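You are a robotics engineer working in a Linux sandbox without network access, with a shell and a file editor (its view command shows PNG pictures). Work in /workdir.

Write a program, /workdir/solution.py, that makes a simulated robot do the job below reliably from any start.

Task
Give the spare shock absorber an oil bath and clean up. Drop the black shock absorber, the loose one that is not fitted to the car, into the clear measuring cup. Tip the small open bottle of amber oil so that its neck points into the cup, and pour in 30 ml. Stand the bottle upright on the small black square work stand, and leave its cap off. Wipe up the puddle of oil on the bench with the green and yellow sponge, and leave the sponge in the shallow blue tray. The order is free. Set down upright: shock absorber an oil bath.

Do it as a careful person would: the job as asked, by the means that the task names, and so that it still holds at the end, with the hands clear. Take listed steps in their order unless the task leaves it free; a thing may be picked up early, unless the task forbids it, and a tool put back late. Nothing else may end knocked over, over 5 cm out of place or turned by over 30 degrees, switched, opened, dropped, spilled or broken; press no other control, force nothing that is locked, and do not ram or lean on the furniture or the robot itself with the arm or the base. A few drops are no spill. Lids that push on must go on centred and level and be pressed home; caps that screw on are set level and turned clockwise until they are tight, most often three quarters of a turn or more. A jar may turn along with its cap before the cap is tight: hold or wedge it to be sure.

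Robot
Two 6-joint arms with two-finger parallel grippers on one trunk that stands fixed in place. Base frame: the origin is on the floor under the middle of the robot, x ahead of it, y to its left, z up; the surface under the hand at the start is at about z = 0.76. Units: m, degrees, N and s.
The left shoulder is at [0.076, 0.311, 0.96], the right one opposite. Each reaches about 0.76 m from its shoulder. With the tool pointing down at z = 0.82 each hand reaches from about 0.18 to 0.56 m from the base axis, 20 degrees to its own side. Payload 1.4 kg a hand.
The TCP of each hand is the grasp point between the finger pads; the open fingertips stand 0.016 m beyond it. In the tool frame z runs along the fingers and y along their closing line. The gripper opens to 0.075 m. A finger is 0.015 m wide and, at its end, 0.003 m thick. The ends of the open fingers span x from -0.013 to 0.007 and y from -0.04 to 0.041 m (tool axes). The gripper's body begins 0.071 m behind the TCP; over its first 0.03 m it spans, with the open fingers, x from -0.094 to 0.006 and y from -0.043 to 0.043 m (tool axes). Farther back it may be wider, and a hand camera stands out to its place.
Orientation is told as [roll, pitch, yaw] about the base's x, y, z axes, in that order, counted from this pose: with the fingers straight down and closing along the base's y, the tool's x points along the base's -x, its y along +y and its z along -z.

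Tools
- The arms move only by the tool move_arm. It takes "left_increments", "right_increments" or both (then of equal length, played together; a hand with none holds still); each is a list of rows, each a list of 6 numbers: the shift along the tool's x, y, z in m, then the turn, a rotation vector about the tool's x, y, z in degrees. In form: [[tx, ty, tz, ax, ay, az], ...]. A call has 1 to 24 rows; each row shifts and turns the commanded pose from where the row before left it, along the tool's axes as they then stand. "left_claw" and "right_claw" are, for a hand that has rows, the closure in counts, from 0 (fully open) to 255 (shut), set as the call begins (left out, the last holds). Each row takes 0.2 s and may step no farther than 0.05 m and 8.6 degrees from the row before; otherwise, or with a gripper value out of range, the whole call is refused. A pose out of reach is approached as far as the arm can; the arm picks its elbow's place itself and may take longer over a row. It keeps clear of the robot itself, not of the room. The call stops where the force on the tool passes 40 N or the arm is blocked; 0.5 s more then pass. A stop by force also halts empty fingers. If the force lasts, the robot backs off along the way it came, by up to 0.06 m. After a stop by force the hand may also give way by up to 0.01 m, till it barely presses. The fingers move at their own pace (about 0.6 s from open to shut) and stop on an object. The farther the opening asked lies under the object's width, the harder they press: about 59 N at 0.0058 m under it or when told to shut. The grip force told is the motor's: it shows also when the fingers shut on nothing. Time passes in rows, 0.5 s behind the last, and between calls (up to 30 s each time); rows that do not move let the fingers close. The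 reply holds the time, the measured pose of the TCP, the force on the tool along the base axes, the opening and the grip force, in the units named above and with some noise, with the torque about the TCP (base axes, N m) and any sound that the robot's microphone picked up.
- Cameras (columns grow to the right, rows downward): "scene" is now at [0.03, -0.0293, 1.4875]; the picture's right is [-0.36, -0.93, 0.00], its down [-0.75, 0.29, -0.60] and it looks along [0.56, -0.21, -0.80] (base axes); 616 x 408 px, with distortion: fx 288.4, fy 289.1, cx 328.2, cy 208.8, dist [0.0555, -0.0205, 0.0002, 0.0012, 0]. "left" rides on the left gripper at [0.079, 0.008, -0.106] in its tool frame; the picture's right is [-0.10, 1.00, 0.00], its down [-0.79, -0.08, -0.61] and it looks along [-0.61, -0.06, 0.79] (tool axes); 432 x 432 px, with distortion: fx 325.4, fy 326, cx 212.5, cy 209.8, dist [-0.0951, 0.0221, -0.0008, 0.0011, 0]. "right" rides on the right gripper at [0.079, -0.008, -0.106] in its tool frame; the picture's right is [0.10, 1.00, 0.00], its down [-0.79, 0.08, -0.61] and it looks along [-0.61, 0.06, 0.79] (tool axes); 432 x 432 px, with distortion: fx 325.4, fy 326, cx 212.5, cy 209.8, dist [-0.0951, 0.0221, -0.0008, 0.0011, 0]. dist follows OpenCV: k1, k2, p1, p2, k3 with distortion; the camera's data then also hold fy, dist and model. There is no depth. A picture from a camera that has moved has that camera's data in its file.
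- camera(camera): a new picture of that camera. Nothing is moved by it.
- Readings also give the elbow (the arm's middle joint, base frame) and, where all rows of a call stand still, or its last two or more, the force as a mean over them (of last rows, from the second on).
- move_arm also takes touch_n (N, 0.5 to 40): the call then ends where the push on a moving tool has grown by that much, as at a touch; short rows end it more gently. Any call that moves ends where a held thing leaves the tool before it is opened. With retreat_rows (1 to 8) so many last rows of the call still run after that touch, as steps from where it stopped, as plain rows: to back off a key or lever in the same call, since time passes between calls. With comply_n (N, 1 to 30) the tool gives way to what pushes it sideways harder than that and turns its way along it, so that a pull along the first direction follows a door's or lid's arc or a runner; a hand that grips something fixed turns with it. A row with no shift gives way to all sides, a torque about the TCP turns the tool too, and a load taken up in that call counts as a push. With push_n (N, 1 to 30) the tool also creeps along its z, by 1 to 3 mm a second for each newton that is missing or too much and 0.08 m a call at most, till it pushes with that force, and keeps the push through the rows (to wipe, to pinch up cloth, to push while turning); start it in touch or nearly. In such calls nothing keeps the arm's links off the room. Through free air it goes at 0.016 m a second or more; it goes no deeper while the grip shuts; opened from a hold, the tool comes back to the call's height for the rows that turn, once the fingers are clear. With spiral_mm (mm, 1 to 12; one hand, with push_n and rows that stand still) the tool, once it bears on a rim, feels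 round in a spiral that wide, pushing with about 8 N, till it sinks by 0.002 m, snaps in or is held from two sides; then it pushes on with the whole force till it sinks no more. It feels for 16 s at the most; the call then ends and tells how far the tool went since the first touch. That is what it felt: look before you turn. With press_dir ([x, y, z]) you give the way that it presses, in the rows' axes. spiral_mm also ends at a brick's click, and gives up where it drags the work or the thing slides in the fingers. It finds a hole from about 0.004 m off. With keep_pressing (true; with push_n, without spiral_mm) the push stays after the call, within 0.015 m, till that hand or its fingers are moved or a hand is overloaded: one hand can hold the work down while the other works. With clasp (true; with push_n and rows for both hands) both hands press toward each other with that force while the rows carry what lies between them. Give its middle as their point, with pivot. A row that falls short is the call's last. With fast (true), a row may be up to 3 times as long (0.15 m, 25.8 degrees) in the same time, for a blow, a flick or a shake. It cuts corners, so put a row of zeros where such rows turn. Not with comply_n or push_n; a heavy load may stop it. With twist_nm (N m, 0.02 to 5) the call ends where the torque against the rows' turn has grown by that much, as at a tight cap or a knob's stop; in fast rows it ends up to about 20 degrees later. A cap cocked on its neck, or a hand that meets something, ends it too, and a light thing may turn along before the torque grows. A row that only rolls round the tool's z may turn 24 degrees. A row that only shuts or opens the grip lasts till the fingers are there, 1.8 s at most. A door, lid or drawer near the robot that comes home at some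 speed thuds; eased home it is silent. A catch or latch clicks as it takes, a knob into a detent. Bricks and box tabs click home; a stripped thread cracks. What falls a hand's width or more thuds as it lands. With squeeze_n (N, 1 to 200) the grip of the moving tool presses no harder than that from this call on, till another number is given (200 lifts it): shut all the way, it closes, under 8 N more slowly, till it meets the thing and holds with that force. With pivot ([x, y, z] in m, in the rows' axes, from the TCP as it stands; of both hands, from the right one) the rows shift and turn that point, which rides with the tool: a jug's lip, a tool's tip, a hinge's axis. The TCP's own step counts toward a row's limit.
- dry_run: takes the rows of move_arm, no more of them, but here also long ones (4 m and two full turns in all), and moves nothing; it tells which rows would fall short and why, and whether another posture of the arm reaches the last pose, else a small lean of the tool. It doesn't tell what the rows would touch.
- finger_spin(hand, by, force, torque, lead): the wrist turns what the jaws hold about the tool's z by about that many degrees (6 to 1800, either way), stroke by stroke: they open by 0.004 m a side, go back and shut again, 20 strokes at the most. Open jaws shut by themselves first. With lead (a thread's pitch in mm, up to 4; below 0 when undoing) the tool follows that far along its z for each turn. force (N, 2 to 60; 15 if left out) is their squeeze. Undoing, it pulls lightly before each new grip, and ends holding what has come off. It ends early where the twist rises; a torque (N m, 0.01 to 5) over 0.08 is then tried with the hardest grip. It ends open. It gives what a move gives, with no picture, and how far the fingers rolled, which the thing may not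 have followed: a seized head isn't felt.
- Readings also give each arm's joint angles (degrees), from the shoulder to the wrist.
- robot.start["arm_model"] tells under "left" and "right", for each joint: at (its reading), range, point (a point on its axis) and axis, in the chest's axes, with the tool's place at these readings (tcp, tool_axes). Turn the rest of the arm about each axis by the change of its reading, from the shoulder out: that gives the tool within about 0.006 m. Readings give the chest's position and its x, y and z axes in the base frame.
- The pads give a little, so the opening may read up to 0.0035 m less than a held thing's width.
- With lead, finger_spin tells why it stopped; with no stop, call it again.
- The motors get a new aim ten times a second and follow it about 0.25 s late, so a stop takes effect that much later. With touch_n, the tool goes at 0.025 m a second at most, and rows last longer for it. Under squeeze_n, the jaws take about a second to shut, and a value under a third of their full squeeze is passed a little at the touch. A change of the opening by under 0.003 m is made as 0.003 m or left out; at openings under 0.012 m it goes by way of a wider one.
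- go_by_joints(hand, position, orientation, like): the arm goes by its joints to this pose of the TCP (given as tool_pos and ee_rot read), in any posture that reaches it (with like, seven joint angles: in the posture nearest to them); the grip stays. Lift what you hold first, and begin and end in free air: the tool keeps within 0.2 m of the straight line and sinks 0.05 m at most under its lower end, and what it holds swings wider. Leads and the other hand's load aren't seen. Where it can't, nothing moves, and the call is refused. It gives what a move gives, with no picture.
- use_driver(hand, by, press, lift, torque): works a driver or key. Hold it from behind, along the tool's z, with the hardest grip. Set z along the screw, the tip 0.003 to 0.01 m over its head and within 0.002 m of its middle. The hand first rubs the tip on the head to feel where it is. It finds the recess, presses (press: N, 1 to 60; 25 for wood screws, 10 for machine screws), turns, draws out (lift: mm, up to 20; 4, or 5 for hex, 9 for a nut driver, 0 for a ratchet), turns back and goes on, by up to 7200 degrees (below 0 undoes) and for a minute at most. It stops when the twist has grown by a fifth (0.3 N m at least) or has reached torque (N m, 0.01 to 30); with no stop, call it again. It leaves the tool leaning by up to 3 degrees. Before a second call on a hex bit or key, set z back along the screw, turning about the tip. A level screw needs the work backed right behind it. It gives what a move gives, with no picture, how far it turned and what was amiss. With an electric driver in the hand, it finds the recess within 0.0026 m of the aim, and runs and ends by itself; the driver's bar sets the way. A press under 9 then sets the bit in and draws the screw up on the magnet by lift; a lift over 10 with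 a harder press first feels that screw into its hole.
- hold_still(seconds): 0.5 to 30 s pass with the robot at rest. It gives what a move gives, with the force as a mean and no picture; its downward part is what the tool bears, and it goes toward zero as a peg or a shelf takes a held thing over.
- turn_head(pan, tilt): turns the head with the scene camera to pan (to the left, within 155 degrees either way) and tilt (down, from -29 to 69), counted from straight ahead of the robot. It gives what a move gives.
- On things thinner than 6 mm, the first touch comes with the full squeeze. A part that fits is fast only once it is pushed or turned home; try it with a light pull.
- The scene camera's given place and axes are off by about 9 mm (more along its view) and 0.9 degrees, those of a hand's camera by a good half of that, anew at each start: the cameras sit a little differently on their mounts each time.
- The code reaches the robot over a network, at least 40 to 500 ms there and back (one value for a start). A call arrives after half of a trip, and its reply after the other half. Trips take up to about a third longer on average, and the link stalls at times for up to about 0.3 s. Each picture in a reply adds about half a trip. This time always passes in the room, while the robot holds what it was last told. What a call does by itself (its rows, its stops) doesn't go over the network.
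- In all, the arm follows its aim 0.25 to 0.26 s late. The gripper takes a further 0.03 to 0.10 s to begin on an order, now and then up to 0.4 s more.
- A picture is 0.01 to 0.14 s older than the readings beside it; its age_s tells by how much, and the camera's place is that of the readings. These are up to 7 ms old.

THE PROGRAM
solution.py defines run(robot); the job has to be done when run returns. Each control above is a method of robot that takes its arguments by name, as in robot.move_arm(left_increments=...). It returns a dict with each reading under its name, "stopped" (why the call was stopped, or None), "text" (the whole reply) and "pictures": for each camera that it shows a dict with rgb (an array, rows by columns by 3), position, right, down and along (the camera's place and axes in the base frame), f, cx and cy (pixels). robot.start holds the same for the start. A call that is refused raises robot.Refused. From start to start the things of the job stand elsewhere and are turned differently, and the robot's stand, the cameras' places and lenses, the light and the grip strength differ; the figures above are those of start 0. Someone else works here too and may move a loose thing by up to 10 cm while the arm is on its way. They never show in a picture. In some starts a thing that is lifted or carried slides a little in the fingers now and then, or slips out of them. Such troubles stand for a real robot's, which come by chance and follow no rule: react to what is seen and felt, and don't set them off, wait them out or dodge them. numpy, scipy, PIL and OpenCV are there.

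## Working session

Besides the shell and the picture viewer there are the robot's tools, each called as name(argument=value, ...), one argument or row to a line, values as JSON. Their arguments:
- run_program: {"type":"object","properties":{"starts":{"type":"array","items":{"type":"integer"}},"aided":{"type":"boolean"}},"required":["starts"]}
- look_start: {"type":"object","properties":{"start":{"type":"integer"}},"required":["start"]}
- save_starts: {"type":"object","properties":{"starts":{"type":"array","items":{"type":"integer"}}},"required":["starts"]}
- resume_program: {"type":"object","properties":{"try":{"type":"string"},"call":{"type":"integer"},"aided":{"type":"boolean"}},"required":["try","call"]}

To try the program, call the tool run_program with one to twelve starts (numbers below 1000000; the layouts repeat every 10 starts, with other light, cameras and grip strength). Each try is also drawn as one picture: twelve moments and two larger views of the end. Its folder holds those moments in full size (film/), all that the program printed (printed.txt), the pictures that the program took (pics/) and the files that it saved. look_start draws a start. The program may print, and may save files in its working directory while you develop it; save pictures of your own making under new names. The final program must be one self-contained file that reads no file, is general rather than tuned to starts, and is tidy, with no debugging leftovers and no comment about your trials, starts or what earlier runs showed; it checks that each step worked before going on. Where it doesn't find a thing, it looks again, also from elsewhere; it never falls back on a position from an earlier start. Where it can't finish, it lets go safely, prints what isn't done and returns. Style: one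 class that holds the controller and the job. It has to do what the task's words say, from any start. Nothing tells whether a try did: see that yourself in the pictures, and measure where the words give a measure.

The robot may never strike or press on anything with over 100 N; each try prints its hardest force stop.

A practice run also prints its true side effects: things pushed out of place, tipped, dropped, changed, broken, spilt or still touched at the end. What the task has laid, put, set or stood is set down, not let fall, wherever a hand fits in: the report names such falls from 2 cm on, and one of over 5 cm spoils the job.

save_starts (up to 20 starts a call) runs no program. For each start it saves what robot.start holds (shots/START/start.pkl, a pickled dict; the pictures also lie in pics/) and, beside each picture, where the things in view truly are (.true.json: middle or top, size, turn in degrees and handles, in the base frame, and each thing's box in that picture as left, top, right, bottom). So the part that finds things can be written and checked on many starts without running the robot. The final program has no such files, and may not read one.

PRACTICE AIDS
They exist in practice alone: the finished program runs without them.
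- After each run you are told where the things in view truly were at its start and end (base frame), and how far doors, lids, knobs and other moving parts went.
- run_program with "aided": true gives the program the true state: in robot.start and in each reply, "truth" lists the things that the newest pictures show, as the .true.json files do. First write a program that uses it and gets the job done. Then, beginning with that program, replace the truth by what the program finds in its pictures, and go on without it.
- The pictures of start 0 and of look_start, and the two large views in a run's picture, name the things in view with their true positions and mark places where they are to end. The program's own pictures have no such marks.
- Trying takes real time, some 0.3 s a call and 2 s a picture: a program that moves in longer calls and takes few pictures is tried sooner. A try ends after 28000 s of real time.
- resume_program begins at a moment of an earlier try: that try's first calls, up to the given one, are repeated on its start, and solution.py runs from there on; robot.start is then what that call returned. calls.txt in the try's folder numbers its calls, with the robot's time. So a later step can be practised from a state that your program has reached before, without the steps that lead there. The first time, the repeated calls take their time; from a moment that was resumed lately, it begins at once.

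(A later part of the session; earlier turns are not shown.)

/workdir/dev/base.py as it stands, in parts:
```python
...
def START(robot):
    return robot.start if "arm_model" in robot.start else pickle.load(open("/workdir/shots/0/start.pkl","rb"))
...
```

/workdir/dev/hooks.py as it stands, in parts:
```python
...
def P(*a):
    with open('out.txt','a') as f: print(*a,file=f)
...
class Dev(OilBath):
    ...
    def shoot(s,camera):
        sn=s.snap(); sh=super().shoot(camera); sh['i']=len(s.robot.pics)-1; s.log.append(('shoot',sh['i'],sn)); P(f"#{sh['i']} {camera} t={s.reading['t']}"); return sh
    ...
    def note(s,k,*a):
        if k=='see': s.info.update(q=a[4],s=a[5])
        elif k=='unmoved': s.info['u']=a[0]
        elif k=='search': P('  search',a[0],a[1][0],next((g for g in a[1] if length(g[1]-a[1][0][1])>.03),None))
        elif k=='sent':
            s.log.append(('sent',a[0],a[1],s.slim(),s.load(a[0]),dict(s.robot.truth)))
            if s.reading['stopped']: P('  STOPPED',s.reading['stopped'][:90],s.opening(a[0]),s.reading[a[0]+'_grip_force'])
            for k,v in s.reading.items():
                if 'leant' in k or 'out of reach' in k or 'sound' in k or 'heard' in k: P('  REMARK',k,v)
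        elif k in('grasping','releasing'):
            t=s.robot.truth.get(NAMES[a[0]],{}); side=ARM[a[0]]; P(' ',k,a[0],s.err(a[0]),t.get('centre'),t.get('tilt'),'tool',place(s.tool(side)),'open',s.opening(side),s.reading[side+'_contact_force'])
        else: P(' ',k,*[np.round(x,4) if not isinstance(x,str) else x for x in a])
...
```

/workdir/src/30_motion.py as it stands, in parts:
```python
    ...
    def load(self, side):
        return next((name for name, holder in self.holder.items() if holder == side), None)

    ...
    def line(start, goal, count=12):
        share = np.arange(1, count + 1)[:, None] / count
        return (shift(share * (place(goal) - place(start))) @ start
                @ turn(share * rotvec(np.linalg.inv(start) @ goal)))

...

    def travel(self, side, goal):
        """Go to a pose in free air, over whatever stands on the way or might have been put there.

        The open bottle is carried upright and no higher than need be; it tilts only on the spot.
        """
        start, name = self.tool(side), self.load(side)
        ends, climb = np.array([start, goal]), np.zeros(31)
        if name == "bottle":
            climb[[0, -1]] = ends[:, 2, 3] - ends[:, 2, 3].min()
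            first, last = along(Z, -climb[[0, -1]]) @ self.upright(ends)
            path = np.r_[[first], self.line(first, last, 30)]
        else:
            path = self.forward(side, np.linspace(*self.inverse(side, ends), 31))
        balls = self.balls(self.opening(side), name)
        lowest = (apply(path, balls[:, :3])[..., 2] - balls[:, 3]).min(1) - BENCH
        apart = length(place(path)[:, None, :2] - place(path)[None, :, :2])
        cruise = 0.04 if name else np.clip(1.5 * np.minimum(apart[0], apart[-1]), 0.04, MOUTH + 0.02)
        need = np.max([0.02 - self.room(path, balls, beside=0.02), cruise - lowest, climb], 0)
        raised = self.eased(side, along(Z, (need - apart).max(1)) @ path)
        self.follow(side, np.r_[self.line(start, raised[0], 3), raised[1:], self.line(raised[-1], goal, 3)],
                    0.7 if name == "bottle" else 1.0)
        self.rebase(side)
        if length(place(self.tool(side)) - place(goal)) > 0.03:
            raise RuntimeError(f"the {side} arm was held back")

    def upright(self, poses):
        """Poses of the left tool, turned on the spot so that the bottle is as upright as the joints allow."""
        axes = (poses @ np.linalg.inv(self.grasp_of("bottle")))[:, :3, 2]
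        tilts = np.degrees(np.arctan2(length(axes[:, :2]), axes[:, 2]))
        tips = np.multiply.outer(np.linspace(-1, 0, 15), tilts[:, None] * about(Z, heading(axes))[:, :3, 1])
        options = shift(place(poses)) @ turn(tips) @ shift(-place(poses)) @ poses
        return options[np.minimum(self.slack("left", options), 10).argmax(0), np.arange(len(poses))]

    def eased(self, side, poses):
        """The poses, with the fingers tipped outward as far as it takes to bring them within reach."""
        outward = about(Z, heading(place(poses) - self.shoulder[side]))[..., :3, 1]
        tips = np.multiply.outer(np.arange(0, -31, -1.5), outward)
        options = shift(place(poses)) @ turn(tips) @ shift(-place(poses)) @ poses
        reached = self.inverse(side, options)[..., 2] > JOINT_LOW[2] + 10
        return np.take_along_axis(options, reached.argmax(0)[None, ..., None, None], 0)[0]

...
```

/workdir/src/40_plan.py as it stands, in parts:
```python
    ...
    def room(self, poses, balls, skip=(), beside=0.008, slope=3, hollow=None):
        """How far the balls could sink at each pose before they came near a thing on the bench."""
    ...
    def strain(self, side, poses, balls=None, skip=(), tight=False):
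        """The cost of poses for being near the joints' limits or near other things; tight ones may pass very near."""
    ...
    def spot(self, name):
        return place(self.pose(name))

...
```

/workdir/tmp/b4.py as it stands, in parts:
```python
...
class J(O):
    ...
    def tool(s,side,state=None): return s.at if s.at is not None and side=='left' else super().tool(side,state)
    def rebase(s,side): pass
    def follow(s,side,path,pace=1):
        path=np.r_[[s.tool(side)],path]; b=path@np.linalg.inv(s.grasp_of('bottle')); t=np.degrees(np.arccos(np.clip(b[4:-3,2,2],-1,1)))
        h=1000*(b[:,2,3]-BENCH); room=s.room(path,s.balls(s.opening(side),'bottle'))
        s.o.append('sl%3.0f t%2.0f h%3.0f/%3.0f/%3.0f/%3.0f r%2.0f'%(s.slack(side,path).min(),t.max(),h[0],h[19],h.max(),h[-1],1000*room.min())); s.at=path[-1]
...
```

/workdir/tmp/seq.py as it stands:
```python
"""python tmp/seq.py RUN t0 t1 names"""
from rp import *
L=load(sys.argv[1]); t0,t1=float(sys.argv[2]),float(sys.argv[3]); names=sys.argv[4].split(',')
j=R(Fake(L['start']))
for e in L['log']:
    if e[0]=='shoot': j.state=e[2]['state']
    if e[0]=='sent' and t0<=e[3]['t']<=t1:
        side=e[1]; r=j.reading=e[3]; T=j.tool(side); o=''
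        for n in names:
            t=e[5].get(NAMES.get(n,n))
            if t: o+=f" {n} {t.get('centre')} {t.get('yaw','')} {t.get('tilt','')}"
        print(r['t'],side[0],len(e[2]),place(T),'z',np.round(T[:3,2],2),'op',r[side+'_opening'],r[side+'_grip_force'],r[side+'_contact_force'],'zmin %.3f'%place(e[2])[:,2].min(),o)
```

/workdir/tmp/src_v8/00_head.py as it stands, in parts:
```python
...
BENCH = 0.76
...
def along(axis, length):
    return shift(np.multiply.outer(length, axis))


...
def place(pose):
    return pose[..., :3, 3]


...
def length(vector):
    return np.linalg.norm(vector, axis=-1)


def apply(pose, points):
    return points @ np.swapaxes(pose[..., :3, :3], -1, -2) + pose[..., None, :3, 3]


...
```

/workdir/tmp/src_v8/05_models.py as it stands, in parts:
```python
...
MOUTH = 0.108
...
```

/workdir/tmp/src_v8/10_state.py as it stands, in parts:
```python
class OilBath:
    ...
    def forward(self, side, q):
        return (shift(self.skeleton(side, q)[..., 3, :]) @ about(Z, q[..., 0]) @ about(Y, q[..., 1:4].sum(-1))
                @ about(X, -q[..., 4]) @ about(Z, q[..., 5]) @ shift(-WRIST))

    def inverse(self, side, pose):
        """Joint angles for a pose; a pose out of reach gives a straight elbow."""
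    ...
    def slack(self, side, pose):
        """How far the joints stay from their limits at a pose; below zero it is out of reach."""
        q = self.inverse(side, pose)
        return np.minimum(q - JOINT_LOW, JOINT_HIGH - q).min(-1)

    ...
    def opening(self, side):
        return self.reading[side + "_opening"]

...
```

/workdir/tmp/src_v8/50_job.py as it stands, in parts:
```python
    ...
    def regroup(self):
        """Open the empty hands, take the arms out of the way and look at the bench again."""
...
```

```bash
cd /workdir && cat src/05_models.py; sed -n 1,200p src/10_state.py
```

```text
def ramp(value, zero, one):
    return np.clip((value - zero) / (one - zero), 0, 1)


# The things, each in a frame that lies in the middle of its foot.
CUP_HEIGHT, CUP_RIM, CUP_FOOT = 0.060, 0.0285, 0.0205
CUP_FLOOR, CUP_BORE, CUP_FLARE = 0.003, 0.0203, 0.114
MOUTH = 0.108
STAND_TOP = 0.050
TRAY_RIM, TRAY_FLOOR = 0.020, 0.003
BOTTLE = rings([(0, .022), (.023, .022), (.046, .022), (.058, .022), (.069, .022), (.077, .0175),
                (.085, .013), (.092, .0115), (.100, .0085), (MOUTH, .0085)], 10)
COLLAR = rings([(.0893, .0112), (.0903, .0121), (.0913, .0112)])
SHOCK_AXIS = along(Z, 0.008) @ about(Y, 90.0)

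# Outlines: convex parts as (material, points, the span of heights whose outline can be trusted).
SHAPES = {
    "tray": [("blue", slab(.100, .075, .010, [(0, .002), (.003, 0), (.019, 0), (.020, .001)]), (-1, 1))],
    "sponge": [("green", slab(.090, .060, .008, [(.025, 0), (.030, 0), (.032, .002)]), (-1, 1)),
               ("sponge", slab(.090, .060, .008, [(0, .002), (.002, 0), (.030, 0)]), (-1, .022))],
    "stand": [("dark", slab(.100, .080, .008, [(.043, 0), (.048, 0), (.050, .002)]), (-1, 1)),
              ("dark", slab(.108, .086, .008, [(0, 0), (.006, 0)]), (-1, 1))],
    "shock": [("deep", apply(SHOCK_AXIS, rings([(-.022, .005), (-.018, .0078), (.018, .0078),
                                                (.022, .005)], 16)), (-1, 1)),
              ("deep", apply(SHOCK_AXIS, rings([(-.0305, .001), (-.028, .003), (.028, .003),
                                                (.0305, .001)], 12)), (-1, 1))],
    "bottle": [("amber", rings([(.0013, .0203), (.004, .0209), (.030, .0209)]), (-1, .014)),
               ("collar", COLLAR, (-1, 1))],
    "cup": [("glass", rings([(0, CUP_FOOT), (CUP_HEIGHT, CUP_RIM)]), (-1, 1))],
}
# The sponge looks otherwise in the fingers and in the tray, and so do tall things from high above.
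SQUEEZED = [("green", pillow(.060, [(.025, 0), (.030, 0), (.032, .002)]), (-1, 1)),
            ("sponge", pillow(.064, [(0, .002), (.002, 0), (.030, 0)]), (-1, .022))]
SOAKED = [("green", slab(.094, .065, .008, [(.025, 0), (.031, 0), (.033, .002)]), (-1, 1))]
FROM_ABOVE = {
    "bottle": [("shade", rings([(0, .021), (.002, .022), (.069, .022), (.092, .0115)]), (-1, .085))],
    "stand": [("matt", slab(.100, .080, .008, [(0, -.003), (.006, -.003), (.048, 0), (.050, .002)]), (-1, 1))],
}
# Of the tipped bottle only the near arc of the collar shows well: the far one lies behind the shoulder.
TIPPED = [("collar", COLLAR, (.0896, 1))]
CLOUDS = {name: np.concatenate([part[1] for part in parts]) for name, parts in SHAPES.items()} | {"bottle": BOTTLE}
# What tells a thing from others of its outline: a material, and the points where it shows.
SIGNS = {"tray": ("blue", rings([(.004, .025)], 12)), "sponge": ("green", rings([(.032, .02)], 12)),
         "stand": ("matt", rings([(.050, .03)], 12)), "cup": ("haze", rings([(.045, .015)], 12)),
         "shock": ("spring", np.outer(np.linspace(-.012, .012, 8), X) + .010 * Z),
         "bottle": ("golden", rings([(.004, .010), (.004, .017), (.065, .012)], 12))}
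# Room taken on the bench: half length, half width, rounding around these, height.
FOOTPRINTS = {"tray": (.045, .033, .005, TRAY_RIM), "sponge": (.040, .025, .005, .032),
              "stand": (.047, .037, .005, STAND_TOP), "shock": (.023, 0, .008, .016),
              "bottle": (0, 0, .022, MOUTH), "cup": (0, 0, CUP_RIM, CUP_HEIGHT)}
ROUND = ("bottle", "cup")
ARM = {"bottle": "left", "shock": "left", "sponge": "right"}
# Least and greatest opening of a good hold, opening on the way there, opening asked, squeeze in N.
GRIPS = {"bottle": (.034, .048, OPEN, 0, 25), "shock": (.006, .021, .040, 0, 20),
         "sponge": (.020, .050, OPEN, .040, 200)}
PRESS_OPENING = 0.034
# The lean of the fingers on the lying shock that lets the hand stand it on the floor of the cup.
SLANT = -30.0

# The steps in their order: the things that each needs, its tries, and what is amiss while it is not done.
STEPS = {"wipe": (("sponge",), 6, "the puddle is not wiped up"),
         "stow_sponge": (("sponge", "tray"), 6, "the sponge is not in the tray"),
         "seat_sponge": ((), 3, "the sponge does not lie flat in the tray"),
         "pour": (("bottle", "cup"), 6, "the cup does not hold 30 ml of oil"),
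         "stand_bottle": (("bottle", "stand"), 6, "the bottle is not on the work stand"),
         "bathe_shock": (("shock", "cup"), 6, "the shock absorber is not in the cup")}

# The part of the bench that is searched for oil, and the sponge's sole.
BENCH_MAP = np.stack(np.meshgrid(np.arange(.30, .78, .003), np.arange(-.35, .40, .003), [BENCH]), -1)[:, :, 0]
SOLE = np.stack(grid(np.linspace(-.046, .046, 7), [-.031, 0, .031], [0]), -1)

# Millilitres to pour, and how many of them are left to the smallest tips, since a short column reads low.
DOSE, TOP_UP = 30.0, 3.0
# Blur makes the column of oil look this much taller than the scale on the cup tells.
HALO = 0.0013
# Tilts of the bottle: on its way to the cup, where the first tip starts from, and the most it is given.
READY, FIRST, DEEPEST = 35.0, 70.0, 110.0
# Millilitres for each degree past the brink of pouring: in one short tip, and when left to drain.
TIP_YIELD, DRAIN_YIELD = 1.8, 4.5

# The cost of a pose that cannot be used.
NEVER = 1000.0

# The gripper in the tool frame; a finger's y counts outward from its pad.
FINGERTIP = np.array([(.005, 0, .016), (.005, .002, .016), (-.005, 0, .016), (.006, 0, 0), (.006, .0055, 0),
                      (-.020, 0, 0)])
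FINGER_SHANK = np.array([(.006, .005, 0), (.006, .022, -.050), (.006, 0, -.050), (-.020, 0, 0),
                         (-.050, 0, -.035), (.006, 0, 0)])
FINGER_BALLS = np.array([(.004, .0015, .014, .002), (-.004, .0015, .014, .002), (.002, .004, -.005, .004),
                         (-.020, .004, -.005, .004), (0, .007, -.025, .007), (-.020, .007, -.025, .007),
                         (-.037, .007, -.027, .007), (-.004, .010, -.050, .011), (-.030, .010, -.050, .011),
                         (-.060, .010, -.050, .011), (-.084, .010, -.062, .011)])
BODY_BALLS = np.array([(x, y, -.086, .017) for x in (-.079, -.044, -.009) for y in (-.028, 0, .028)]
                      + [(-.044, 0, -.125, .035), (-.044, 0, -.166, .040), (.079, 0, -.113, .024),
                         (.040, 0, -.113, .008)])

# Joints: azimuth, shoulder, elbow, wrist pitch, wrist yaw, roll.
UPPER_ARM, FOREARM, WRIST_LINK, SHOULDER_OFFSET, LIMB_RADIUS = 0.264, 0.2522, 0.074, 0.020, 0.06
TRUNK_FRONT, TRUNK_TOP = 0.17, 0.93
WRIST = np.array([-0.044, 0.0, -0.1664])
JOINT_LOW = np.array([-120, -88, 17, -74, -88, -118])
JOINT_HIGH = np.array([120, 118, 161, 101, 88, 118])
ELBOW_RESERVE = np.array([0, 0, 4, 0, 0, 0])
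# For each joint: its lag by friction and by weight, its give for each N m, and how its error varies with posture.
FRICTION = np.array([0.2, 0.7, 0.4, 0.25, 0.28, 0.33])
SAG = np.array([0.0, 0.05, -0.25, 0.15, 0.0, 0.0])
BOTTLE_SAG = np.array([0.0, -0.3, -0.2, -0.2, 0.0, 0.0])
SOFTNESS = np.array([0.4, 0.4, 0.37, 1.1, 1.1, 1.1])
DRIFT = np.array([0.15, 0.2, 0.2, 0.3, 0.3, 0.3])


class OilBath:
    """The controller (kinematics, estimate, vision, motion, planning) and the job that it does."""

    def __init__(self, robot):
        self.robot = robot
        self.reading = start = robot.start
        chest = np.array(start["chest position"])
        self.shoulder, self.mount = {}, {}
        for side in SIDES:
            points = np.array(start["arm_model"][side]["point"]) @ np.array(start["chest axes"]) + chest
            self.shoulder[side] = np.r_[points[0, :2], points[1, 2]]
            self.mount[side] = np.linalg.inv(self.read_pose(side)) @ self.told_pose(start["pictures"][side])
        self.command = {side: self.read_pose(side) for side in SIDES}
        self.lead = dict.fromkeys(SIDES, 0.0)
        self.posture = {side: self.joints(side) for side in SIDES}

        spreads = {("mount", "scene"): [.005, .005, .008, .6, .6, .6]}
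        for side in SIDES:
            spreads["joints", side] = [.5, .6, .6, 2, 2, 2]
            spreads["drift", side] = DRIFT
            spreads["mount", side] = [.003, .003, .005, .4, .4, .4]
        spreads.update({name: np.zeros(6) for name in SHAPES})
        self.slot = {key: slice(6 * i, 6 * i + 6) for i, key in enumerate(spreads)}
        self.cov = np.diag(np.concatenate(list(spreads.values())) ** 2)
        self.state = np.zeros(len(self.cov))
        self.anchor = {}
        self.holder = {}
        self.support = {}
        self.origin = {}
        self.misses = {}
        self.white = {}
        self.shots = {}
        self.done = set()
        self.poured = 0.0
        self.puddle = None

    # ---------------------------------------------------------------- kinematics

    def skeleton(self, side, q):
        """Shoulder, elbow and the two joints of the wrist."""
        slopes = np.radians(np.cumsum(q[..., 1:4], -1))
        links = np.stack([np.sin(slopes), 0 * slopes, np.cos(slopes)], -1) * [[UPPER_ARM], [FOREARM], [WRIST_LINK]]
        points = SHOULDER_OFFSET * X + np.tri(4, 3, -1) @ links
        return apply(shift(self.shoulder[side]) @ about(Z, q[..., 0]), points)

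    def forward(self, side, q):
        return (shift(self.skeleton(side, q)[..., 3, :]) @ about(Z, q[..., 0]) @ about(Y, q[..., 1:4].sum(-1))
                @ about(X, -q[..., 4]) @ about(Z, q[..., 5]) @ shift(-WRIST))

    def inverse(self, side, pose):
        """Joint angles for a pose; a pose out of reach gives a straight elbow."""
        wrist = place(pose @ shift(WRIST)) - self.shoulder[side]
        azimuth = heading(wrist)
        local = about(Z, -azimuth) @ pose
        pitch = np.arctan2(local[..., 0, 2], local[..., 2, 2]) % (2 * np.pi)
        yaw = np.arcsin(np.clip(local[..., 1, 2], -1, 1))
        roll = heading((about(X, np.degrees(yaw)) @ about(Y, -np.degrees(pitch)) @ local)[..., :3, 0])
        out = length(wrist[..., :2]) - SHOULDER_OFFSET - WRIST_LINK * np.sin(pitch)
        up = wrist[..., 2] - WRIST_LINK * np.cos(pitch)
        elbow = np.arccos(np.clip((out ** 2 + up ** 2 - UPPER_ARM ** 2 - FOREARM ** 2)
                                  / (2 * UPPER_ARM * FOREARM), -1, 1))
        shoulder = np.arctan2(out, up) - np.arctan2(FOREARM * np.sin(elbow), UPPER_ARM + FOREARM * np.cos(elbow))
        return np.stack([azimuth, *np.degrees([shoulder, elbow, pitch - shoulder - elbow, yaw]), roll], -1)

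    def slack(self, side, pose):
        """How far the joints stay from their limits at a pose; below zero it is out of reach."""
        q = self.inverse(side, pose)
        return np.minimum(q - JOINT_LOW, JOINT_HIGH - q).min(-1)

    def read_pose(self, side):
        roll, pitch, yaw = self.reading[side + "_ee_rot"]
        return shift(self.reading[side + "_tool_pos"]) @ about(Z, yaw) @ about(Y, pitch) @ hand(0, 0, roll)

    def joints(self, side):
        return self.inverse(side, self.read_pose(side))

    def opening(self, side):
        return self.reading[side + "_opening"]

    # ---------------------------------------------------------------- estimate

    def offsets(self, side, state=None):
        state = self.state if state is None else state
        return state[..., self.slot["joints", side]] + state[..., self.slot["drift", side]]

    def tool(self, side, state=None):
        return self.forward(side, self.joints(side) + self.offsets(side, state))

    def pose(self, name, state=None):
        """Where a thing is; the name of an arm stands for its tool."""
        if name in SIDES:
            return self.tool(name, state)
        if name not in self.anchor:
            raise RuntimeError(f"the {name} has not been found")
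        state = self.state if state is None else state
        pose = self.anchor[name] @ nudge(state[..., self.slot[name]])
        return self.tool(self.holder[name], state) @ pose if name in self.holder else pose

    def grasp_of(self, name):
        """The tool's pose in the frame of the thing that it holds."""
        return np.linalg.inv(self.pose(name)) @ self.tool(self.holder[name])

    def loosened(self, name, spread):
        """The covariance with all that was known of one thing replaced by this spread."""
        cov, slot = self.cov.copy(), self.slot[name]
        cov[slot], cov[:, slot] = 0, 0
        cov[slot, slot] = np.diag(np.square(spread))
        return cov

    def spread(self, name, size=1.0):
        """How far a thing may have got from where it is believed to be."""
        if name in self.holder:
            return size * np.array([.015, .003, .015, 3, 15, 0 if name in ROUND else 5])
        if self.support.get(name) == "tray":
            return size * np.array([.03, .03, .01, 15, 15, 15])
        return size * np.array([.03, .03, 0, 0, 0, 0 if name in ROUND else 15])

    def assume(self, name, pose, on=None, size=1.0):
        """Start afresh with a thing at this pose: on the bench, on another thing or on an arm."""
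        self.holder.pop(name, None)
        self.support.pop(name, None)
        if on in SIDES:
            self.holder[name] = on
            pose = np.linalg.inv(self.tool(on)) @ pose
        elif on:
            self.support[name] = on
        self.anchor[name] = pose
        self.misses[name] = 0
        self.state[self.slot[name]] = 0
        self.cov = self.loosened(name, self.spread(name, size))

    def jostle(self, name, size):
        """Allow that a touch has shifted a thing."""
        self.cov[self.slot[name], self.slot[name]] += np.diag(self.spread(name, size) ** 2)

    def age(self, side):
        """The part of an arm's error that goes with its posture fades as the arm moves on."""
        q, slot = self.joints(side), self.slot["drift", side]
        kept = np.exp(-length(q - self.posture[side]) / 60 - 0.02)
        self.posture[side] = q
        self.state[slot] *= kept
        self.cov[slot] *= kept
        self.cov[:, slot] *= kept
        self.cov[slot, slot] += np.diag((1 - kept ** 2) * DRIFT ** 2)

    def correct(self, shot, name, edges, state, cov, rounds=2):
        """Robust iterated Kalman update by edges: new state, covariance and how surprising it was."""
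        points, pixels, normals, weights, scale = edges
        steps = np.vstack([np.zeros(len(state)), 1e-5 * np.eye(len(state))])
        depth = length(place(self.pose(name, state)) - place(self.camera(shot, state)))
        shared = 0.25 + (0.0004 * shot["f"] / depth) ** 2
        for _ in range(rounds):
            misses = ((self.pixels(shot, name, points, state + steps) - pixels) * normals).sum(-1)
            slope = (misses[1:] - misses[0]).T / 1e-5
            trust = weights / (1 + (misses[0] / scale) ** 2) + 1e-4
            noise = np.diag(0.5 * max(1, len(points) / 25) / trust) + shared * (1 + normals @ normals.T)
            expected = slope @ cov @ slope.T
            gain = np.linalg.solve(expected + noise, slope @ cov).T
            news = slope @ (state - self.state) - misses[0]
            state = self.state + gain @ news
        pull = np.linalg.solve(expected + noise, news)
        cov = cov - gain @ slope @ cov
        return state, (cov + cov.T) / 2, pull @ expected @ pull
```

```bash
cd /workdir; cp -r src tmp/src_v9; cat build.sh; cat tmp/mkresume.py | cut -c1-260; ls dev; cat dev/fake3.py; cut -c1-200 runs/053_start242/calls.txt | head -8; cat runs/053_start242/pics/092_left.json | head -c 600
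```

```text
#!/bin/bash
cd /workdir; cat src/*.py dev/hooks.py "$@" > solution.py; python -c "import ast;ast.parse(open('solution.py').read())"; wc -l solution.py
"""mkresume.py RUN PIC -> dev/resume.py: dev job that goes on from the snapshot before picture PIC"""
import pickle,sys,base64,zlib,numpy as np
run,i=sys.argv[1],int(sys.argv[2]); L=pickle.load(open(f'/workdir/runs/{run}/log.pkl','rb'))
st=dict(L['start']); st['pictures']={c:{k:v for k,v in p.items() if k!='rgb'} for c,p in st['pictures'].items()}
cmd={}
for e in L['log']:
    if e[0]=='sent': cmd[e[1]]=e[2][-1]
    if e[0]=='shoot' and e[1]==i: sn=e[2]; break
blob=base64.b64encode(zlib.compress(pickle.dumps((st,sn,cmd)))).decode()
open('/workdir/dev/resume.py','w').write(f'''
import base64,zlib
class Resumed(Dev):
    def __init__(s,robot):
        st,sn,cmd=pickle.loads(zlib.decompress(base64.b64decode("{blob}")))
        s.log=[]; s.info={{}}; spy=Spy(robot); spy.start=st; OilBath.__init__(s,spy); spy.truth=sn['truth']
        for k in('state','cov','anchor','holder','reading','posture','white','done','support','misses','puddle','poured'): setattr(s,k,sn[k])
        s.command=cmd
    def calibrate(s): pass
JOB=Resumed
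''')
base.py
e1.py
fake.py
fake2.py
fake3.py
ff.py
hooks.py
resume.py
s1.py
x1.py
x2.py
x3.py
x4.py
x5.py
x6.py

class Fake(Dev):
    fails=2
    def stand_bottle(s):
        if s.fails:
            s.fails-=1; raise RuntimeError('faked: no way')
        super().stand_bottle()
    def slack(s,side,pose):
        sl=super().slack(side,pose)
        return -1 if np.ndim(sl)==0 else sl
JOB=Fake
1 1.8 s move_arm
2 4.5 s move_arm
3 7.2 s move_arm
4 8.3 s turn_head
5 8.5 s camera
6 14.5 s move_arm
7 14.7 s camera
8 18.7 s move_arm
{"position": [0.4708, 0.046, 0.8406], "right": [0.6092, 0.7874, 0.0952], "down": [-0.1854, 0.0246, 0.9823], "along": [0.7711, -0.6161, 0.1609], "f": 325.4, "cx": 212.5, "cy": 209.8, "fy": 326.0, "dist": [-0.0951, 0.0221, -0.0008, 0.0011, 0], "model": "radial", "age_s": 0.028}
```

```bash
cd /workdir && python - <<'E'
import re
s=open('dev/hooks.py').read()
s=s.replace("if s.reading['stopped']: P('  STOPPED',s.reading['stopped'][:90],s.opening(a[0]),s.reading[a[0]+'_grip_force'])",
"if s.reading['stopped']: P('  STOPPED',s.reading['stopped'][:160],s.opening(a[0]),s.reading[a[0]+'_grip_force'],len(a[1]),[l for l in s.reading['text'].split('\\n') if 'sound' in l or 'heard' in l])")
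open('dev/hooks.py','w').write(s)
E
cat > dev/slip.py <<'E'

class Slip(Dev):
    """stops soon after the first slip of the bottle or once the pour begins"""
    def attempt(s,step,*a):
        ok=super().attempt(step,*a)
        if step.__name__=='pour':
            s.robot.hold_still(seconds=1.0); s.shoot('left'); s.regroup()
            print('END',ok,s.robot.truth.get('shock oil bottle')); raise SystemExit
        return ok
    def dose(s,aim): pass
    def run(s):
        try: super().run()
        except SystemExit: pass
JOB=Slip
E
./build.sh dev/slip.py
```

```text
1612 solution.py
```

resume_program(
  try="053_start242",
  call=0,
  aided=true,
)

```text
refused: call: 1 to 274 in that try
```

save_starts(
  starts=[242,234,230,211],
)

```text
shots/242: start.pkl, pics/000_scene.true.json, pics/000_right.true.json, pics/000_left.true.json
shots/234: start.pkl, pics/000_scene.true.json, pics/000_right.true.json, pics/000_left.true.json
shots/230: start.pkl, pics/000_scene.true.json, pics/000_right.true.json, pics/000_left.true.json
shots/211: start.pkl, pics/000_scene.true.json, pics/000_right.true.json, pics/000_left.true.json
```

```bash
cd /workdir && cat > tmp/mkreplay.py <<'E'
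"""mkreplay.py START -> dev/resume.py: lets the dev job rerun an earlier try from call 1 (resume_program call=1)"""
import pickle,sys,base64,zlib
st=pickle.load(open(f'/workdir/shots/{sys.argv[1]}/start.pkl','rb'))
st['pictures']={c:{k:v for k,v in p.items() if k!='rgb'} for c,p in st['pictures'].items()}; st.pop('truth',None)
blob=base64.b64encode(zlib.compress(pickle.dumps(st))).decode()
open('/workdir/dev/resume.py','w').write(f'''
import base64,zlib
class Again:
    def __init__(s,r): s.r=r; s.first=r.start; s.Refused=r.Refused; s.start=pickle.loads(zlib.decompress(base64.b64decode("{blob}")))
    def move_arm(s,**k):
        if s.first: f,s.first=s.first,None; return f
        return s.r.move_arm(**k)
    def __getattr__(s,n): return getattr(s.r,n)
_run=run
def run(robot): _run(Again(robot))
''')
E
python tmp/mkreplay.py 242 && ./build.sh dev/slip.py dev/resume.py
```

```text
1622 solution.py
```

resume_program(
  try="053_start242",
  call=1,
  aided=true,
)

```text
start 242: the program ran to its end; ended at 158 s after 81 calls; force stops 0; side effects: none; picture: runs/055_start242/film.png
truly, at the start (base frame, m): shock absorber middle [0.506, 0.197, 0.768], turned -7.0 degrees; measuring cup middle [0.558, 0.275, 0.79], turned 0.0 degrees; shock oil bottle middle [0.575, -0.028, 0.814], turned 178.0 degrees; car work stand top [0.67, 0.1, 0.81], turned 180.0 degrees; sponge middle [0.421, -0.134, 0.776]; parts tray middle [0.549, -0.167, 0.77], turned -51.0 degrees; motor wire middle [0.701, -0.412, 0.762], turned -80.0 degrees; battery pack middle [0.705, -0.17, 0.771], turned -94.0 degrees; motor wire middle [0.736, -0.412, 0.762], turned -90.0 degrees; battery pack middle [0.775, -0.16, 0.771], turned -87.0 degrees; electric motor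 middle [0.805, -0.32, 0.787], turned -90.0 degrees; electric motor middle [0.805, -0.38, 0.787], turned -90.0 degrees; oil bottle cap middle [0.71, -0.02, 0.768], turned -90.0 degrees; car work stand middle [0.67, 0.1, 0.785], turned -90.0 degrees
truly, at the end (base frame, m): shock absorber middle [0.506, 0.197, 0.768], turned -7.0 degrees; measuring cup middle [0.558, 0.275, 0.79], turned 0.0 degrees; shock oil bottle middle [0.58, 0.018, 0.814], turned -177.0 degrees; car work stand top [0.67, 0.1, 0.81], turned 180.0 degrees; sponge middle [0.546, -0.16, 0.78]; parts tray middle [0.546, -0.16, 0.77], turned -52.0 degrees
truly, parts that move: front left car wheel turns from 0 (shut) to 360 (open) degrees: -0 at the start, -0 to -0 on the way, -0 at the end; front suspension arm turns from 0 (shut) to 6 (open) degrees: -0 at the start, -0 to -0 on the way, -0 at the end; left steering hub turns from -18 (shut) to 18 (open) degrees: -0 at the start, -0 to -0 on the way, -0 at the end; front suspension arm turns from 0 (shut) to 6 (open) degrees: -0 at the start, -0 to -0 on the way, -0 at the end; front right car wheel turns from 0 (shut) to 360 (open) degrees: -0 at the start, -0 to -0 on the way, -0 at the end; right steering hub turns from -18 (shut) to 18 (open) degrees: -0 at the start, -0 to -0 on the way, -0 at the end; motor shaft turns from 0 (shut) to 360 (open) degrees: 0 at the start, 0 to 0 on the way, 0 at the end; charger mode dial turns from 0 (shut) to 120 (open) degrees: 0 at the start, 0 to 0 on the way, 0 at the end
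pour: the bottle slipped from the fingers
END False {'name': 'shock oil bottle', 'centre': [0.58, 0.018, 0.814], 'size': [0.044, 0.044, 0.108], 'yaw': -177.0, 'tilt': 0, 'foot_top_z': [0.76, 0.868], 't': None}
```

```bash
cd /workdir && tail -32 runs/055_start242/out.txt | cut -c1-330; cd tmp && python seq.py 055_start242 128 160 bottle 2>&1 | cut -c1-230
```

```text
== regroup 118.5
#17 scene t=125.4
     stand ok q0.85 s0.01 u0.05 e(-11 -3 0)
     shock ok q0.78 s0.05 u0.21 e(-11 -3 0) y-6
     bottle ok q1.00 s0.01 u0.01 e(-8 -3 0)
     cup ok q1.00 s0.01 u0.05 e(-9 -4 0)
== pour 125.4
#18 left t=130.4
     left ok q0.87 s0.27 u0.27 
     bottle ok q0.89 s0.54 u2.75 e(-9 -2 0)
     stand ok q0.69 s0.22 u0.31 e(-12 -2 0)
#19 left t=134.2
     left ok q0.77 s0.13 u0.13 
     bottle ok q0.91 s0.69 u2.26 e(-8 -2 0)
#20 left t=136.6
     left ok q0.78 s0.17 u0.16 
     bottle ok q0.94 s0.92 u2.53 e(-8 -2 0)
  grasping bottle e(-8 -2 0) [0.575, -0.028, 0.814] 0 tool [ 0.5676 -0.0311  0.814 ] open 0.0749 [-3.2, 2.8, 2.0]
#21 left t=143.4
     bottle ok q0.91 s0.01 u0.20 e(-7 -3 3) t1/1
  pour plan -90.0 -15.0 [0.1207 0.062  0.0474 0.03   0.0201 0.0256] 80.0 0.46 16.0 0.1412 0.035 30.1083
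  STOPPED stopped in row 5 (left hand): the held thing left the tool; the commanded pose is now the measured one 0.0179 23.7 24 []
  TROUBLE RuntimeError('the bottle slipped from the fingers')
#22 left t=146.9
#23 scene t=157.8
     stand ok q0.80 s0.01 u0.03 e(-11 -3 0)
     shock ok q0.78 s0.04 u0.16 e(-11 -3 0) y-6
     bottle NO q0.99 s0.74 u14.97 e(-13 24 0)
  search bottle (0.92, array([0.5722, 0.0127])) (0.12, array([0.5907, 0.123 ]))
     bottle ok q0.99 s0.02 u0.02 e(-8 -2 0)
     cup ok q1.00 s0.01 u0.03 e(-9 -3 0)
end 157.8 [ 0.3523 -0.0906  0.4758  2.1224 -1.2449  0.1937] [ 0.898   0.2447  0.305   1.797  -3.4876  0.1473]
130.4 l 20 [0.5145 0.0031 0.9278] z [ 0.42 -0.27 -0.87] op 0.0749 0.0 [0.5, -0.7, 0.3] zmin 0.928  bottle [0.575, -0.028, 0.814] 178.0 0
134.2 l 12 [0.5116 0.0045 0.8463] z [ 0.71 -0.5  -0.5 ] op 0.0749 0.1 [1.1, -1.5, 2.1] zmin 0.843  bottle [0.575, -0.028, 0.814] 178.0 0
136.6 l 7 [ 0.5438 -0.013   0.8283] z [ 0.71 -0.5  -0.5 ] op 0.0749 0.1 [-3.2, 2.0, 1.2] zmin 0.832  bottle [0.575, -0.028, 0.814] 178.0 0
138.9 l 6 [ 0.5671 -0.0327  0.815 ] z [ 0.71 -0.5  -0.5 ] op 0.0749 0.0 [-3.2, 2.8, 2.0] zmin 0.820  bottle [0.575, -0.028, 0.814] 178.0 0
141.5 l 1 [ 0.5666 -0.0335  0.8145] z [ 0.71 -0.5  -0.5 ] op 0.0429 20.8 [-3.8, 3.0, 0.2] zmin 0.820  bottle [0.575, -0.029, 0.814] 178.0 0
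143.4 l 6 [ 0.5647 -0.0324  0.849 ] z [ 0.7  -0.49 -0.52] op 0.0429 21.1 [-2.3, 1.9, -3.5] zmin 0.844  bottle [0.572, -0.028, 0.847] 178.0 1
146.9 l 24 [0.5661 0.0427 0.8725] z [ 0.63 -0.62 -0.48] op 0.0179 23.7 [-1.0, -0.2, 1.2] zmin 0.876  bottle [0.58, 0.028, 0.816] -177.0 10
150.1 l 1 [0.5667 0.0432 0.8729] z [ 0.63 -0.62 -0.48] op 0.0749 0.0 [1.8, -1.2, 0.2] zmin 0.882  bottle [0.58, 0.018, 0.814] -177.0 0
151.9 l 6 [0.5696 0.0426 0.9312] z [ 0.63 -0.61 -0.48] op 0.0749 0.1 [1.7, -0.7, -3.2] zmin 0.902  bottle [0.58, 0.018, 0.814] -177.0 0
156.6 l 20 [0.2486 0.4998 1.0389] z [ 0.19  0.02 -0.98] op 0.0749 0.0 [-1.2, -2.1, -2.5] zmin 0.959  bottle [0.58, 0.018, 0.814] -177.0 0
```

```bash
cd /workdir && cat tmp/b4.py; cat tmp/off.py
```

```text
"""b4.py: the bottle's trips offline: slack, tilt, height, room"""
import sys; sys.path.insert(0,'/workdir/tmp')
from off import *
ns=load(); O=ns['OilBath']; globals().update({k:ns[k] for k in 'place about along Y Z X heading length shift READY BENCH'.split()})
class J(O):
    at=None
    def note(s,k,*a):
        if k=='pour plan': s.pp=a
    def tool(s,side,state=None): return s.at if s.at is not None and side=='left' else super().tool(side,state)
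    def rebase(s,side): pass
    def follow(s,side,path,pace=1):
        path=np.r_[[s.tool(side)],path]; b=path@np.linalg.inv(s.grasp_of('bottle')); t=np.degrees(np.arccos(np.clip(b[4:-3,2,2],-1,1)))
        h=1000*(b[:,2,3]-BENCH); room=s.room(path,s.balls(s.opening(side),'bottle'))
        s.o.append('sl%3.0f t%2.0f h%3.0f/%3.0f/%3.0f/%3.0f r%2.0f'%(s.slack(side,path).min(),t.max(),h[0],h[19],h.max(),h[-1],1000*room.min())); s.at=path[-1]
KEYS=('state','cov','anchor','holder','reading','posture','white','done','support','misses','puddle','poured')
seen={}
for d in sorted(glob.glob('/workdir/runs/*/log.pkl'))[::-1]:
    lay=d.split('/')[-2][-1]
    if seen.get(lay,0)>=int(sys.argv[1]) or int(d.split('/')[-2][:3])<21: continue
    L=pickle.load(open(d,'rb')); sh=[e for e in L['log'] if e[0]=='shoot']
    k=next((k for k,e in enumerate(sh) if e[2]['holder'].get('bottle')),None)
    if k is None or not any(e[0]=='assume' and e[1]=='bottle' for e in L['log']): continue
    seen[lay]=seen.get(lay,0)+1; sc=[e for e in sh[:k] if L['pics'][e[1]]['camera']=='scene'][-1]
    R=Robot(); R.start=L['start']; j=J(R); sn=pickle.loads(pickle.dumps(sh[k][2])); j.o=[]
    for key in KEYS: setattr(j,key,sn.get(key,{}))
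    R.next=L['pics'][sc[1]]; j.shoot('scene'); R.next=L['pics'][sh[k][1]]; j.shoot('left')
    az,sp,w=j.plan_pour(); ready=j.pouring(az,sp,np.array(READY))[0]
    poses,cost=j.stand_options(j.grasp_of('bottle')); goal=poses[cost.argmin()]; v=j.vantage('left','stand',goal)
    j.travel('left',ready); j.travel('left',v); j.travel('left',along(Z,.025)@goal); j.at=ready; j.park('left')
    print(d.split('/')[-2][-3:],'%4.0f %3.0f'%(az,sp),j.o[0],'| watch',*['%.2f'%x for x in j.pp[3:]],np.round(j.pp[2]*1000).astype(int))
import pickle,json,glob,sys,cv2,numpy as np
np.set_printoptions(precision=3,suppress=True,linewidth=170)
def load(extra=''):
    src=''.join(open(f).read() for f in sorted(glob.glob('/workdir/src/*.py')))+extra
    ns={}; exec(compile(src,'src','exec'),ns); return ns
START=pickle.load(open('/workdir/runs/036_start195/log.pkl','rb'))['start']
def pic(f):
    d=json.load(open(f[:-4]+'.json')); d['rgb']=cv2.imread(f)[...,::-1].copy(); return d
class Robot:
    start=START
    def camera(s,camera): return {'pictures':{camera:s.next}}
```

```bash
cd /workdir && cp src/30_motion.py tmp/30_motion_v9.py && python tmp/b4.py 1 | cut -c1-60 > tmp/h_before.txt; python - <<'E'
s=open('src/30_motion.py').read()
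old=s[s.index("    def travel(self, side, goal):"):s.index("    def upright(self, poses):")]
new='''    def travel(self, side, goal):
        """Go to a pose in free air, over whatever stands on the way or might have been put there.

        The open bottle is carried slowly, upright and low, around things rather than over them;
        it tilts only on the spot.
        """
        start, name = self.tool(side), self.load(side)
        ends, climb = np.array([start, goal]), np.zeros(31)
        if name == "bottle":
            climb[[0, -1]] = ends[:, 2, 3] - ends[:, 2, 3].min()
            first, last = along(Z, -climb[[0, -1]]) @ self.upright(ends)
            bows = np.outer([0, -.1, .1, -.2, .2, -.3, .3], np.sin(np.linspace(0, np.pi, 31)))
            paths = along(np.cross(Z, place(last) - place(first)), bows) @ np.r_[[first], self.line(first, last, 30)]
            paths = np.array([self.lifted(side, path, climb) for path in paths])
            cost = 300 * paths[..., 2, 3] + 10 * np.abs(bows) + self.strain(side, paths)
            path = paths[cost.mean(1).argmin()]
        else:
            path = self.lifted(side, self.forward(side, np.linspace(*self.inverse(side, ends), 31)), climb)
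        self.follow(side, np.r_[self.line(start, path[0], 3), path[1:], self.line(path[-1], goal, 3)],
                    0.2 if name == "bottle" else 1.0)
        self.rebase(side)
        if length(place(self.tool(side)) - place(goal)) > 0.03:
            raise RuntimeError(f"the {side} arm was held back")

    def lifted(self, side, path, climb):
        """A path raised clear of the bench and the things on it, and at least by a given climb."""
        name = self.load(side)
        balls = self.balls(self.opening(side), name)
        lowest = (apply(path, balls[:, :3])[..., 2] - balls[:, 3]).min(1) - BENCH
        apart = length(place(path)[:, None, :2] - place(path)[None, :, :2])
        cruise = 0.04 if name else np.clip(1.5 * np.minimum(apart[0], apart[-1]), 0.04, MOUTH + 0.02)
        need = np.max([0.02 - self.room(path, balls, beside=0.02), cruise - lowest, climb], 0)
        return self.eased(side, along(Z, (need - apart).max(1)) @ path)

'''
open('src/30_motion.py','w').write(s.replace(old,new))
E
python tmp/b4.py 1 | cut -c1-60 > tmp/h_after.txt; paste tmp/h_before.txt tmp/h_after.txt
```

```text
242  -90 -15 sl 17 t 0 h 35/ 62/ 92/ 92 r19 | watch 80.00 0.	242  -90 -15 sl 17 t 0 h 35/ 40/ 92/ 92 r19 | watch 80.00 0.
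238  -90 -15 sl 28 t 0 h 39/ 70/ 92/ 92 r19 | watch 90.00 0.	238  -90 -15 sl 28 t 0 h 39/ 43/ 92/ 92 r19 | watch 90.00 0.
236   60  30 sl 27 t 0 h 31/ 40/ 93/ 93 r19 | watch 90.00 0.	236   60  30 sl 27 t 0 h 31/ 40/ 93/ 93 r19 | watch 90.00 0.
234 -105 -30 sl 30 t 0 h 31/ 72/ 93/ 93 r19 | watch 80.00 0.	234 -105 -30 sl 30 t 0 h 31/ 72/ 93/ 93 r19 | watch 80.00 0.
229 -105 -15 sl 10 t 5 h 37/ 71/ 92/ 92 r19 | watch 90.00 0.	229 -105 -15 sl 10 t 5 h 37/ 41/ 92/ 92 r19 | watch 90.00 0.
221   60  15 sl 28 t 0 h 34/ 40/ 92/ 92 r18 | watch 100.00 0	221   60  15 sl 28 t 0 h 34/ 40/ 92/ 92 r18 | watch 100.00 0
217   60  15 sl 29 t 0 h 35/ 40/ 92/ 92 r19 | watch 100.00 0	217   60  15 sl 29 t 0 h 35/ 40/ 92/ 92 r19 | watch 100.00 0
193   60  15 sl 31 t 0 h 39/ 80/ 92/ 92 r18 | watch 100.00 0	193   60  15 sl 31 t 0 h 39/ 65/ 92/ 92 r18 | watch 100.00 0
210   60  15 sl 29 t 0 h 33/ 56/ 92/ 92 r19 | watch 90.00 0.	210   60  15 sl 29 t 0 h 33/ 40/ 92/ 92 r19 | watch 90.00 0.
195  -90 -30 sl 24 t 0 h 30/ 70/ 93/ 93 r20 | watch 70.00 0.	195  -90 -30 sl 24 t 0 h 30/ 40/ 93/ 93 r20 | watch 70.00 0.
```

```bash
cd /workdir && python - <<'E'
s=open('src/30_motion.py').read()
s=s.replace('''            bows = np.outer([0, -.1, .1, -.2, .2, -.3, .3], np.sin(np.linspace(0, np.pi, 31)))
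            paths = along(np.cross(Z, place(last) - place(first)), bows) @ np.r_[[first], self.line(first, last, 30)]
            paths = np.array([self.lifted(side, path, climb) for path in paths])
            cost = 300 * paths[..., 2, 3] + 10 * np.abs(bows) + self.strain(side, paths)
            path = paths[cost.mean(1).argmin()]
''','''            bows = np.outer(np.arange(0, 0.13, 0.02), np.sin(np.linspace(0, np.pi, 31)))
            paths = along(X, -bows) @ np.r_[[first], self.line(first, last, 30)]
            paths = np.array([self.lifted(side, path, climb) for path in paths])
            path = paths[(300 * paths[..., 2, 3] + 30 * bows + self.strain(side, paths)).mean(1).argmin()]
''').replace("around things rather than over them;","in front of things rather than over them;")
open('src/30_motion.py','w').write(s)
s=open('tmp/b4.py').read()
s=s.replace("s.o.append('sl%3.0f t%2.0f h%3.0f/%3.0f/%3.0f/%3.0f r%2.0f'%(s.slack(side,path).min(),t.max(),h[0],h[19],h.max(),h[-1],1000*room.min()))","s.o.append('sl%3.0f t%2.0f r%2.0f len%3.0f h'%(s.slack(side,path).min(),t.max(),1000*room.min(),1000*length(np.diff(place(path),axis=0)).sum())+' '.join('%.0f'%x for x in h[3:-3:5]))")
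s=s.replace("j.o[0],'| watch',*['%.2f'%x for x in j.pp[3:]],np.round(j.pp[2]*1000).astype(int))","' | '.join(j.o[:3]))")
open('tmp/b5.py','w').write(s)
E
python tmp/b5.py 1
```

```text
242  -90 -15 sl 17 t 0 r19 len366 h40 40 40 40 69 80 82 | sl 17 t 0 r19 len301 h82 82 82 82 82 82 100 | sl 17 t 0 r25 len154 h100 76 75 75 75 75 75
238  -90 -15 sl 28 t 0 r19 len389 h40 40 40 40 49 80 83 | sl 28 t 0 r19 len225 h83 83 83 83 83 83 100 | sl 43 t 0 r25 len154 h100 76 75 75 75 75 75
236   60  30 sl 27 t 0 r19 len236 h40 41 40 40 56 80 82 | sl 24 t 0 r19 len 74 h82 82 82 82 82 89 100 | sl 12 t 0 r20 len179 h100 80 75 75 75 75 75
234 -105 -30 sl 30 t 0 r19 len371 h40 40 40 40 56 80 83 | sl 11 t 0 r19 len206 h83 83 83 83 83 83 100 | sl 11 t 0 r25 len154 h100 76 75 75 75 75 75
229 -105 -15 sl 10 t 5 r19 len407 h40 40 41 41 68 82 82 | sl 12 t 5 r19 len207 h82 82 82 82 82 82 100 | sl 36 t 0 r25 len137 h100 79 75 75 75 75 75
221   60  15 sl 28 t 0 r18 len267 h40 40 40 40 52 80 81 | sl 28 t 0 r18 len159 h81 81 81 81 81 81 100 | sl 32 t 0 r25 len154 h100 76 75 75 75 75 75
217   60  15 sl 29 t 0 r19 len262 h40 40 40 40 40 72 82 | sl 29 t 0 r19 len154 h82 82 82 82 82 82 100 | sl 37 t 0 r25 len180 h100 75 75 75 75 75 75
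193   60  15 sl 29 t 0 r18 len302 h60 40 40 40 40 59 81 | sl 13 t 0 r18 len183 h81 81 81 81 81 81 100 | sl 13 t 0 r25 len123 h100 81 75 75 75 75 75
210   60  15 sl 29 t 0 r19 len305 h40 40 40 40 40 63 82 | sl 29 t 0 r19 len 94 h82 82 82 82 82 86 100 | sl 42 t 0 r20 len123 h100 81 80 75 75 75 75
195  -90 -30 sl 24 t 0 r20 len369 h40 44 40 40 71 80 83 | sl 20 t 0 r20 len331 h83 83 83 83 83 83 100 | sl 20 t 0 r25 len180 h100 75 75 75 75 75 75
```

```bash
cd /workdir; ./build.sh dev/slip.py dev/resume.py
```

```text
1630 solution.py
```

resume_program(
  try="053_start242",
  call=1,
  aided=true,
)

```text
start 242: the program ran to its end; ended at 158 s after 83 calls; force stops 0; side effects: none; picture: runs/056_start242/film.png
truly, at the start (base frame, m): shock absorber middle [0.506, 0.197, 0.768], turned -7.0 degrees; measuring cup middle [0.558, 0.275, 0.79], turned 0.0 degrees; shock oil bottle middle [0.575, -0.028, 0.814], turned 178.0 degrees; car work stand top [0.67, 0.1, 0.81], turned 180.0 degrees; sponge middle [0.421, -0.134, 0.776]; parts tray middle [0.549, -0.167, 0.77], turned -51.0 degrees; motor wire middle [0.701, -0.412, 0.762], turned -80.0 degrees; battery pack middle [0.705, -0.17, 0.771], turned -94.0 degrees; motor wire middle [0.736, -0.412, 0.762], turned -90.0 degrees; battery pack middle [0.775, -0.16, 0.771], turned -87.0 degrees; electric motor middle [0.805, -0.32, 0.787], turned -90.0 degrees; electric motor middle [0.805, -0.38, 0.787], turned -90.0 degrees; oil bottle cap middle [0.71, -0.02, 0.768], turned -90.0 degrees; car work stand middle [0.67, 0.1, 0.785], turned -90.0 degrees
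truly, at the end (base frame, m): shock absorber middle [0.506, 0.197, 0.768], turned -7.0 degrees; measuring cup middle [0.558, 0.275, 0.79], turned 0.0 degrees; shock oil bottle middle [0.573, 0.0, 0.814], turned 178.0 degrees; car work stand top [0.67, 0.1, 0.81], turned 180.0 degrees; sponge middle [0.547, -0.16, 0.78]; parts tray middle [0.546, -0.161, 0.77], turned -51.0 degrees
truly, parts that move: front left car wheel turns from 0 (shut) to 360 (open) degrees: -0 at the start, -0 to -0 on the way, -0 at the end; front suspension arm turns from 0 (shut) to 6 (open) degrees: -0 at the start, -0 to -0 on the way, -0 at the end; left steering hub turns from -18 (shut) to 18 (open) degrees: -0 at the start, -0 to -0 on the way, -0 at the end; front suspension arm turns from 0 (shut) to 6 (open) degrees: -0 at the start, -0 to -0 on the way, -0 at the end; front right car wheel turns from 0 (shut) to 360 (open) degrees: -0 at the start, -0 to -0 on the way, -0 at the end; right steering hub turns from -18 (shut) to 18 (open) degrees: -0 at the start, -0 to -0 on the way, -0 at the end; kitchen scale tare button slides from 0 (shut) to 2 (open) mm: -0 at the start, -0 to -0 on the way, -0 at the end; motor shaft turns from 0 (shut) to 360 (open) degrees: 0 at the start, 0 to 0 on the way, 0 at the end
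pour: the bottle slipped from the fingers
END False {'name': 'shock oil bottle', 'centre': [0.573, 0.0, 0.814], 'size': [0.044, 0.044, 0.108], 'yaw': 178.0, 'tilt': 0, 'foot_top_z': [0.76, 0.868], 't': None}
```

```bash
cd /workdir/tmp && R=$(ls ../runs | tail -1); grep -E "STOPPED|pour plan|rebased" ../runs/$R/out.txt | cut -c1-200; python seq.py $R 140 165 bottle 2>&1 | cut -c1-200; cd ..; python tmp/mkreplay.py 234 && ./build.sh dev/slip.py dev/resume.py
```

```text
  STOPPED stopped in row 1 (right hand): the held thing left the tool; the commanded pose is now the measured one 0.0388 6.4 1 []
  pour plan -90.0 -15.0 [0.1207 0.062  0.0474 0.03   0.0186 0.0229] 80.0 0.46 16.0 0.1407 0.0342 29.6814
  STOPPED stopped in row 8 (left hand): the held thing left the tool; the commanded pose is now the measured one 0.0175 21.6 24 []
140.8 l 1 [ 0.5666 -0.0301  0.8152] z [ 0.71 -0.5  -0.5 ] op 0.0429 26.3 [4.3, -3.1, 0.3] zmin 0.839  bottle [0.574, -0.029, 0.814] 179.0 0
142.7 l 6 [ 0.5647 -0.0292  0.8491] z [ 0.7  -0.5  -0.51] op 0.0429 25.5 [-0.6, 0.7, -2.8] zmin 0.847  bottle [0.572, -0.028, 0.847] 179.0 1
146.8 l 24 [0.5636 0.0047 0.862 ] z [ 0.68 -0.56 -0.48] op 0.0175 21.6 [-1.0, 0.7, -0.4] zmin 0.876  bottle [0.573, 0.0, 0.814] 178.0 0
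149.9 l 1 [0.5639 0.0044 0.8629] z [ 0.68 -0.56 -0.47] op 0.0749 0.1 [-1.4, -0.6, -0.6] zmin 0.873  bottle [0.573, 0.0, 0.814] 178.0 0
151.8 l 6 [0.5632 0.0047 0.9208] z [ 0.68 -0.56 -0.48] op 0.0749 0.0 [0.8, 0.2, -3.3] zmin 0.892  bottle [0.573, 0.0, 0.814] 178.0 0
156.9 l 22 [0.2491 0.5009 1.0352] z [ 0.18  0.   -0.98] op 0.0749 0.0 [0.7, 0.9, -1.7] zmin 0.944  bottle [0.573, 0.0, 0.814] 178.0 0
1630 solution.py
```

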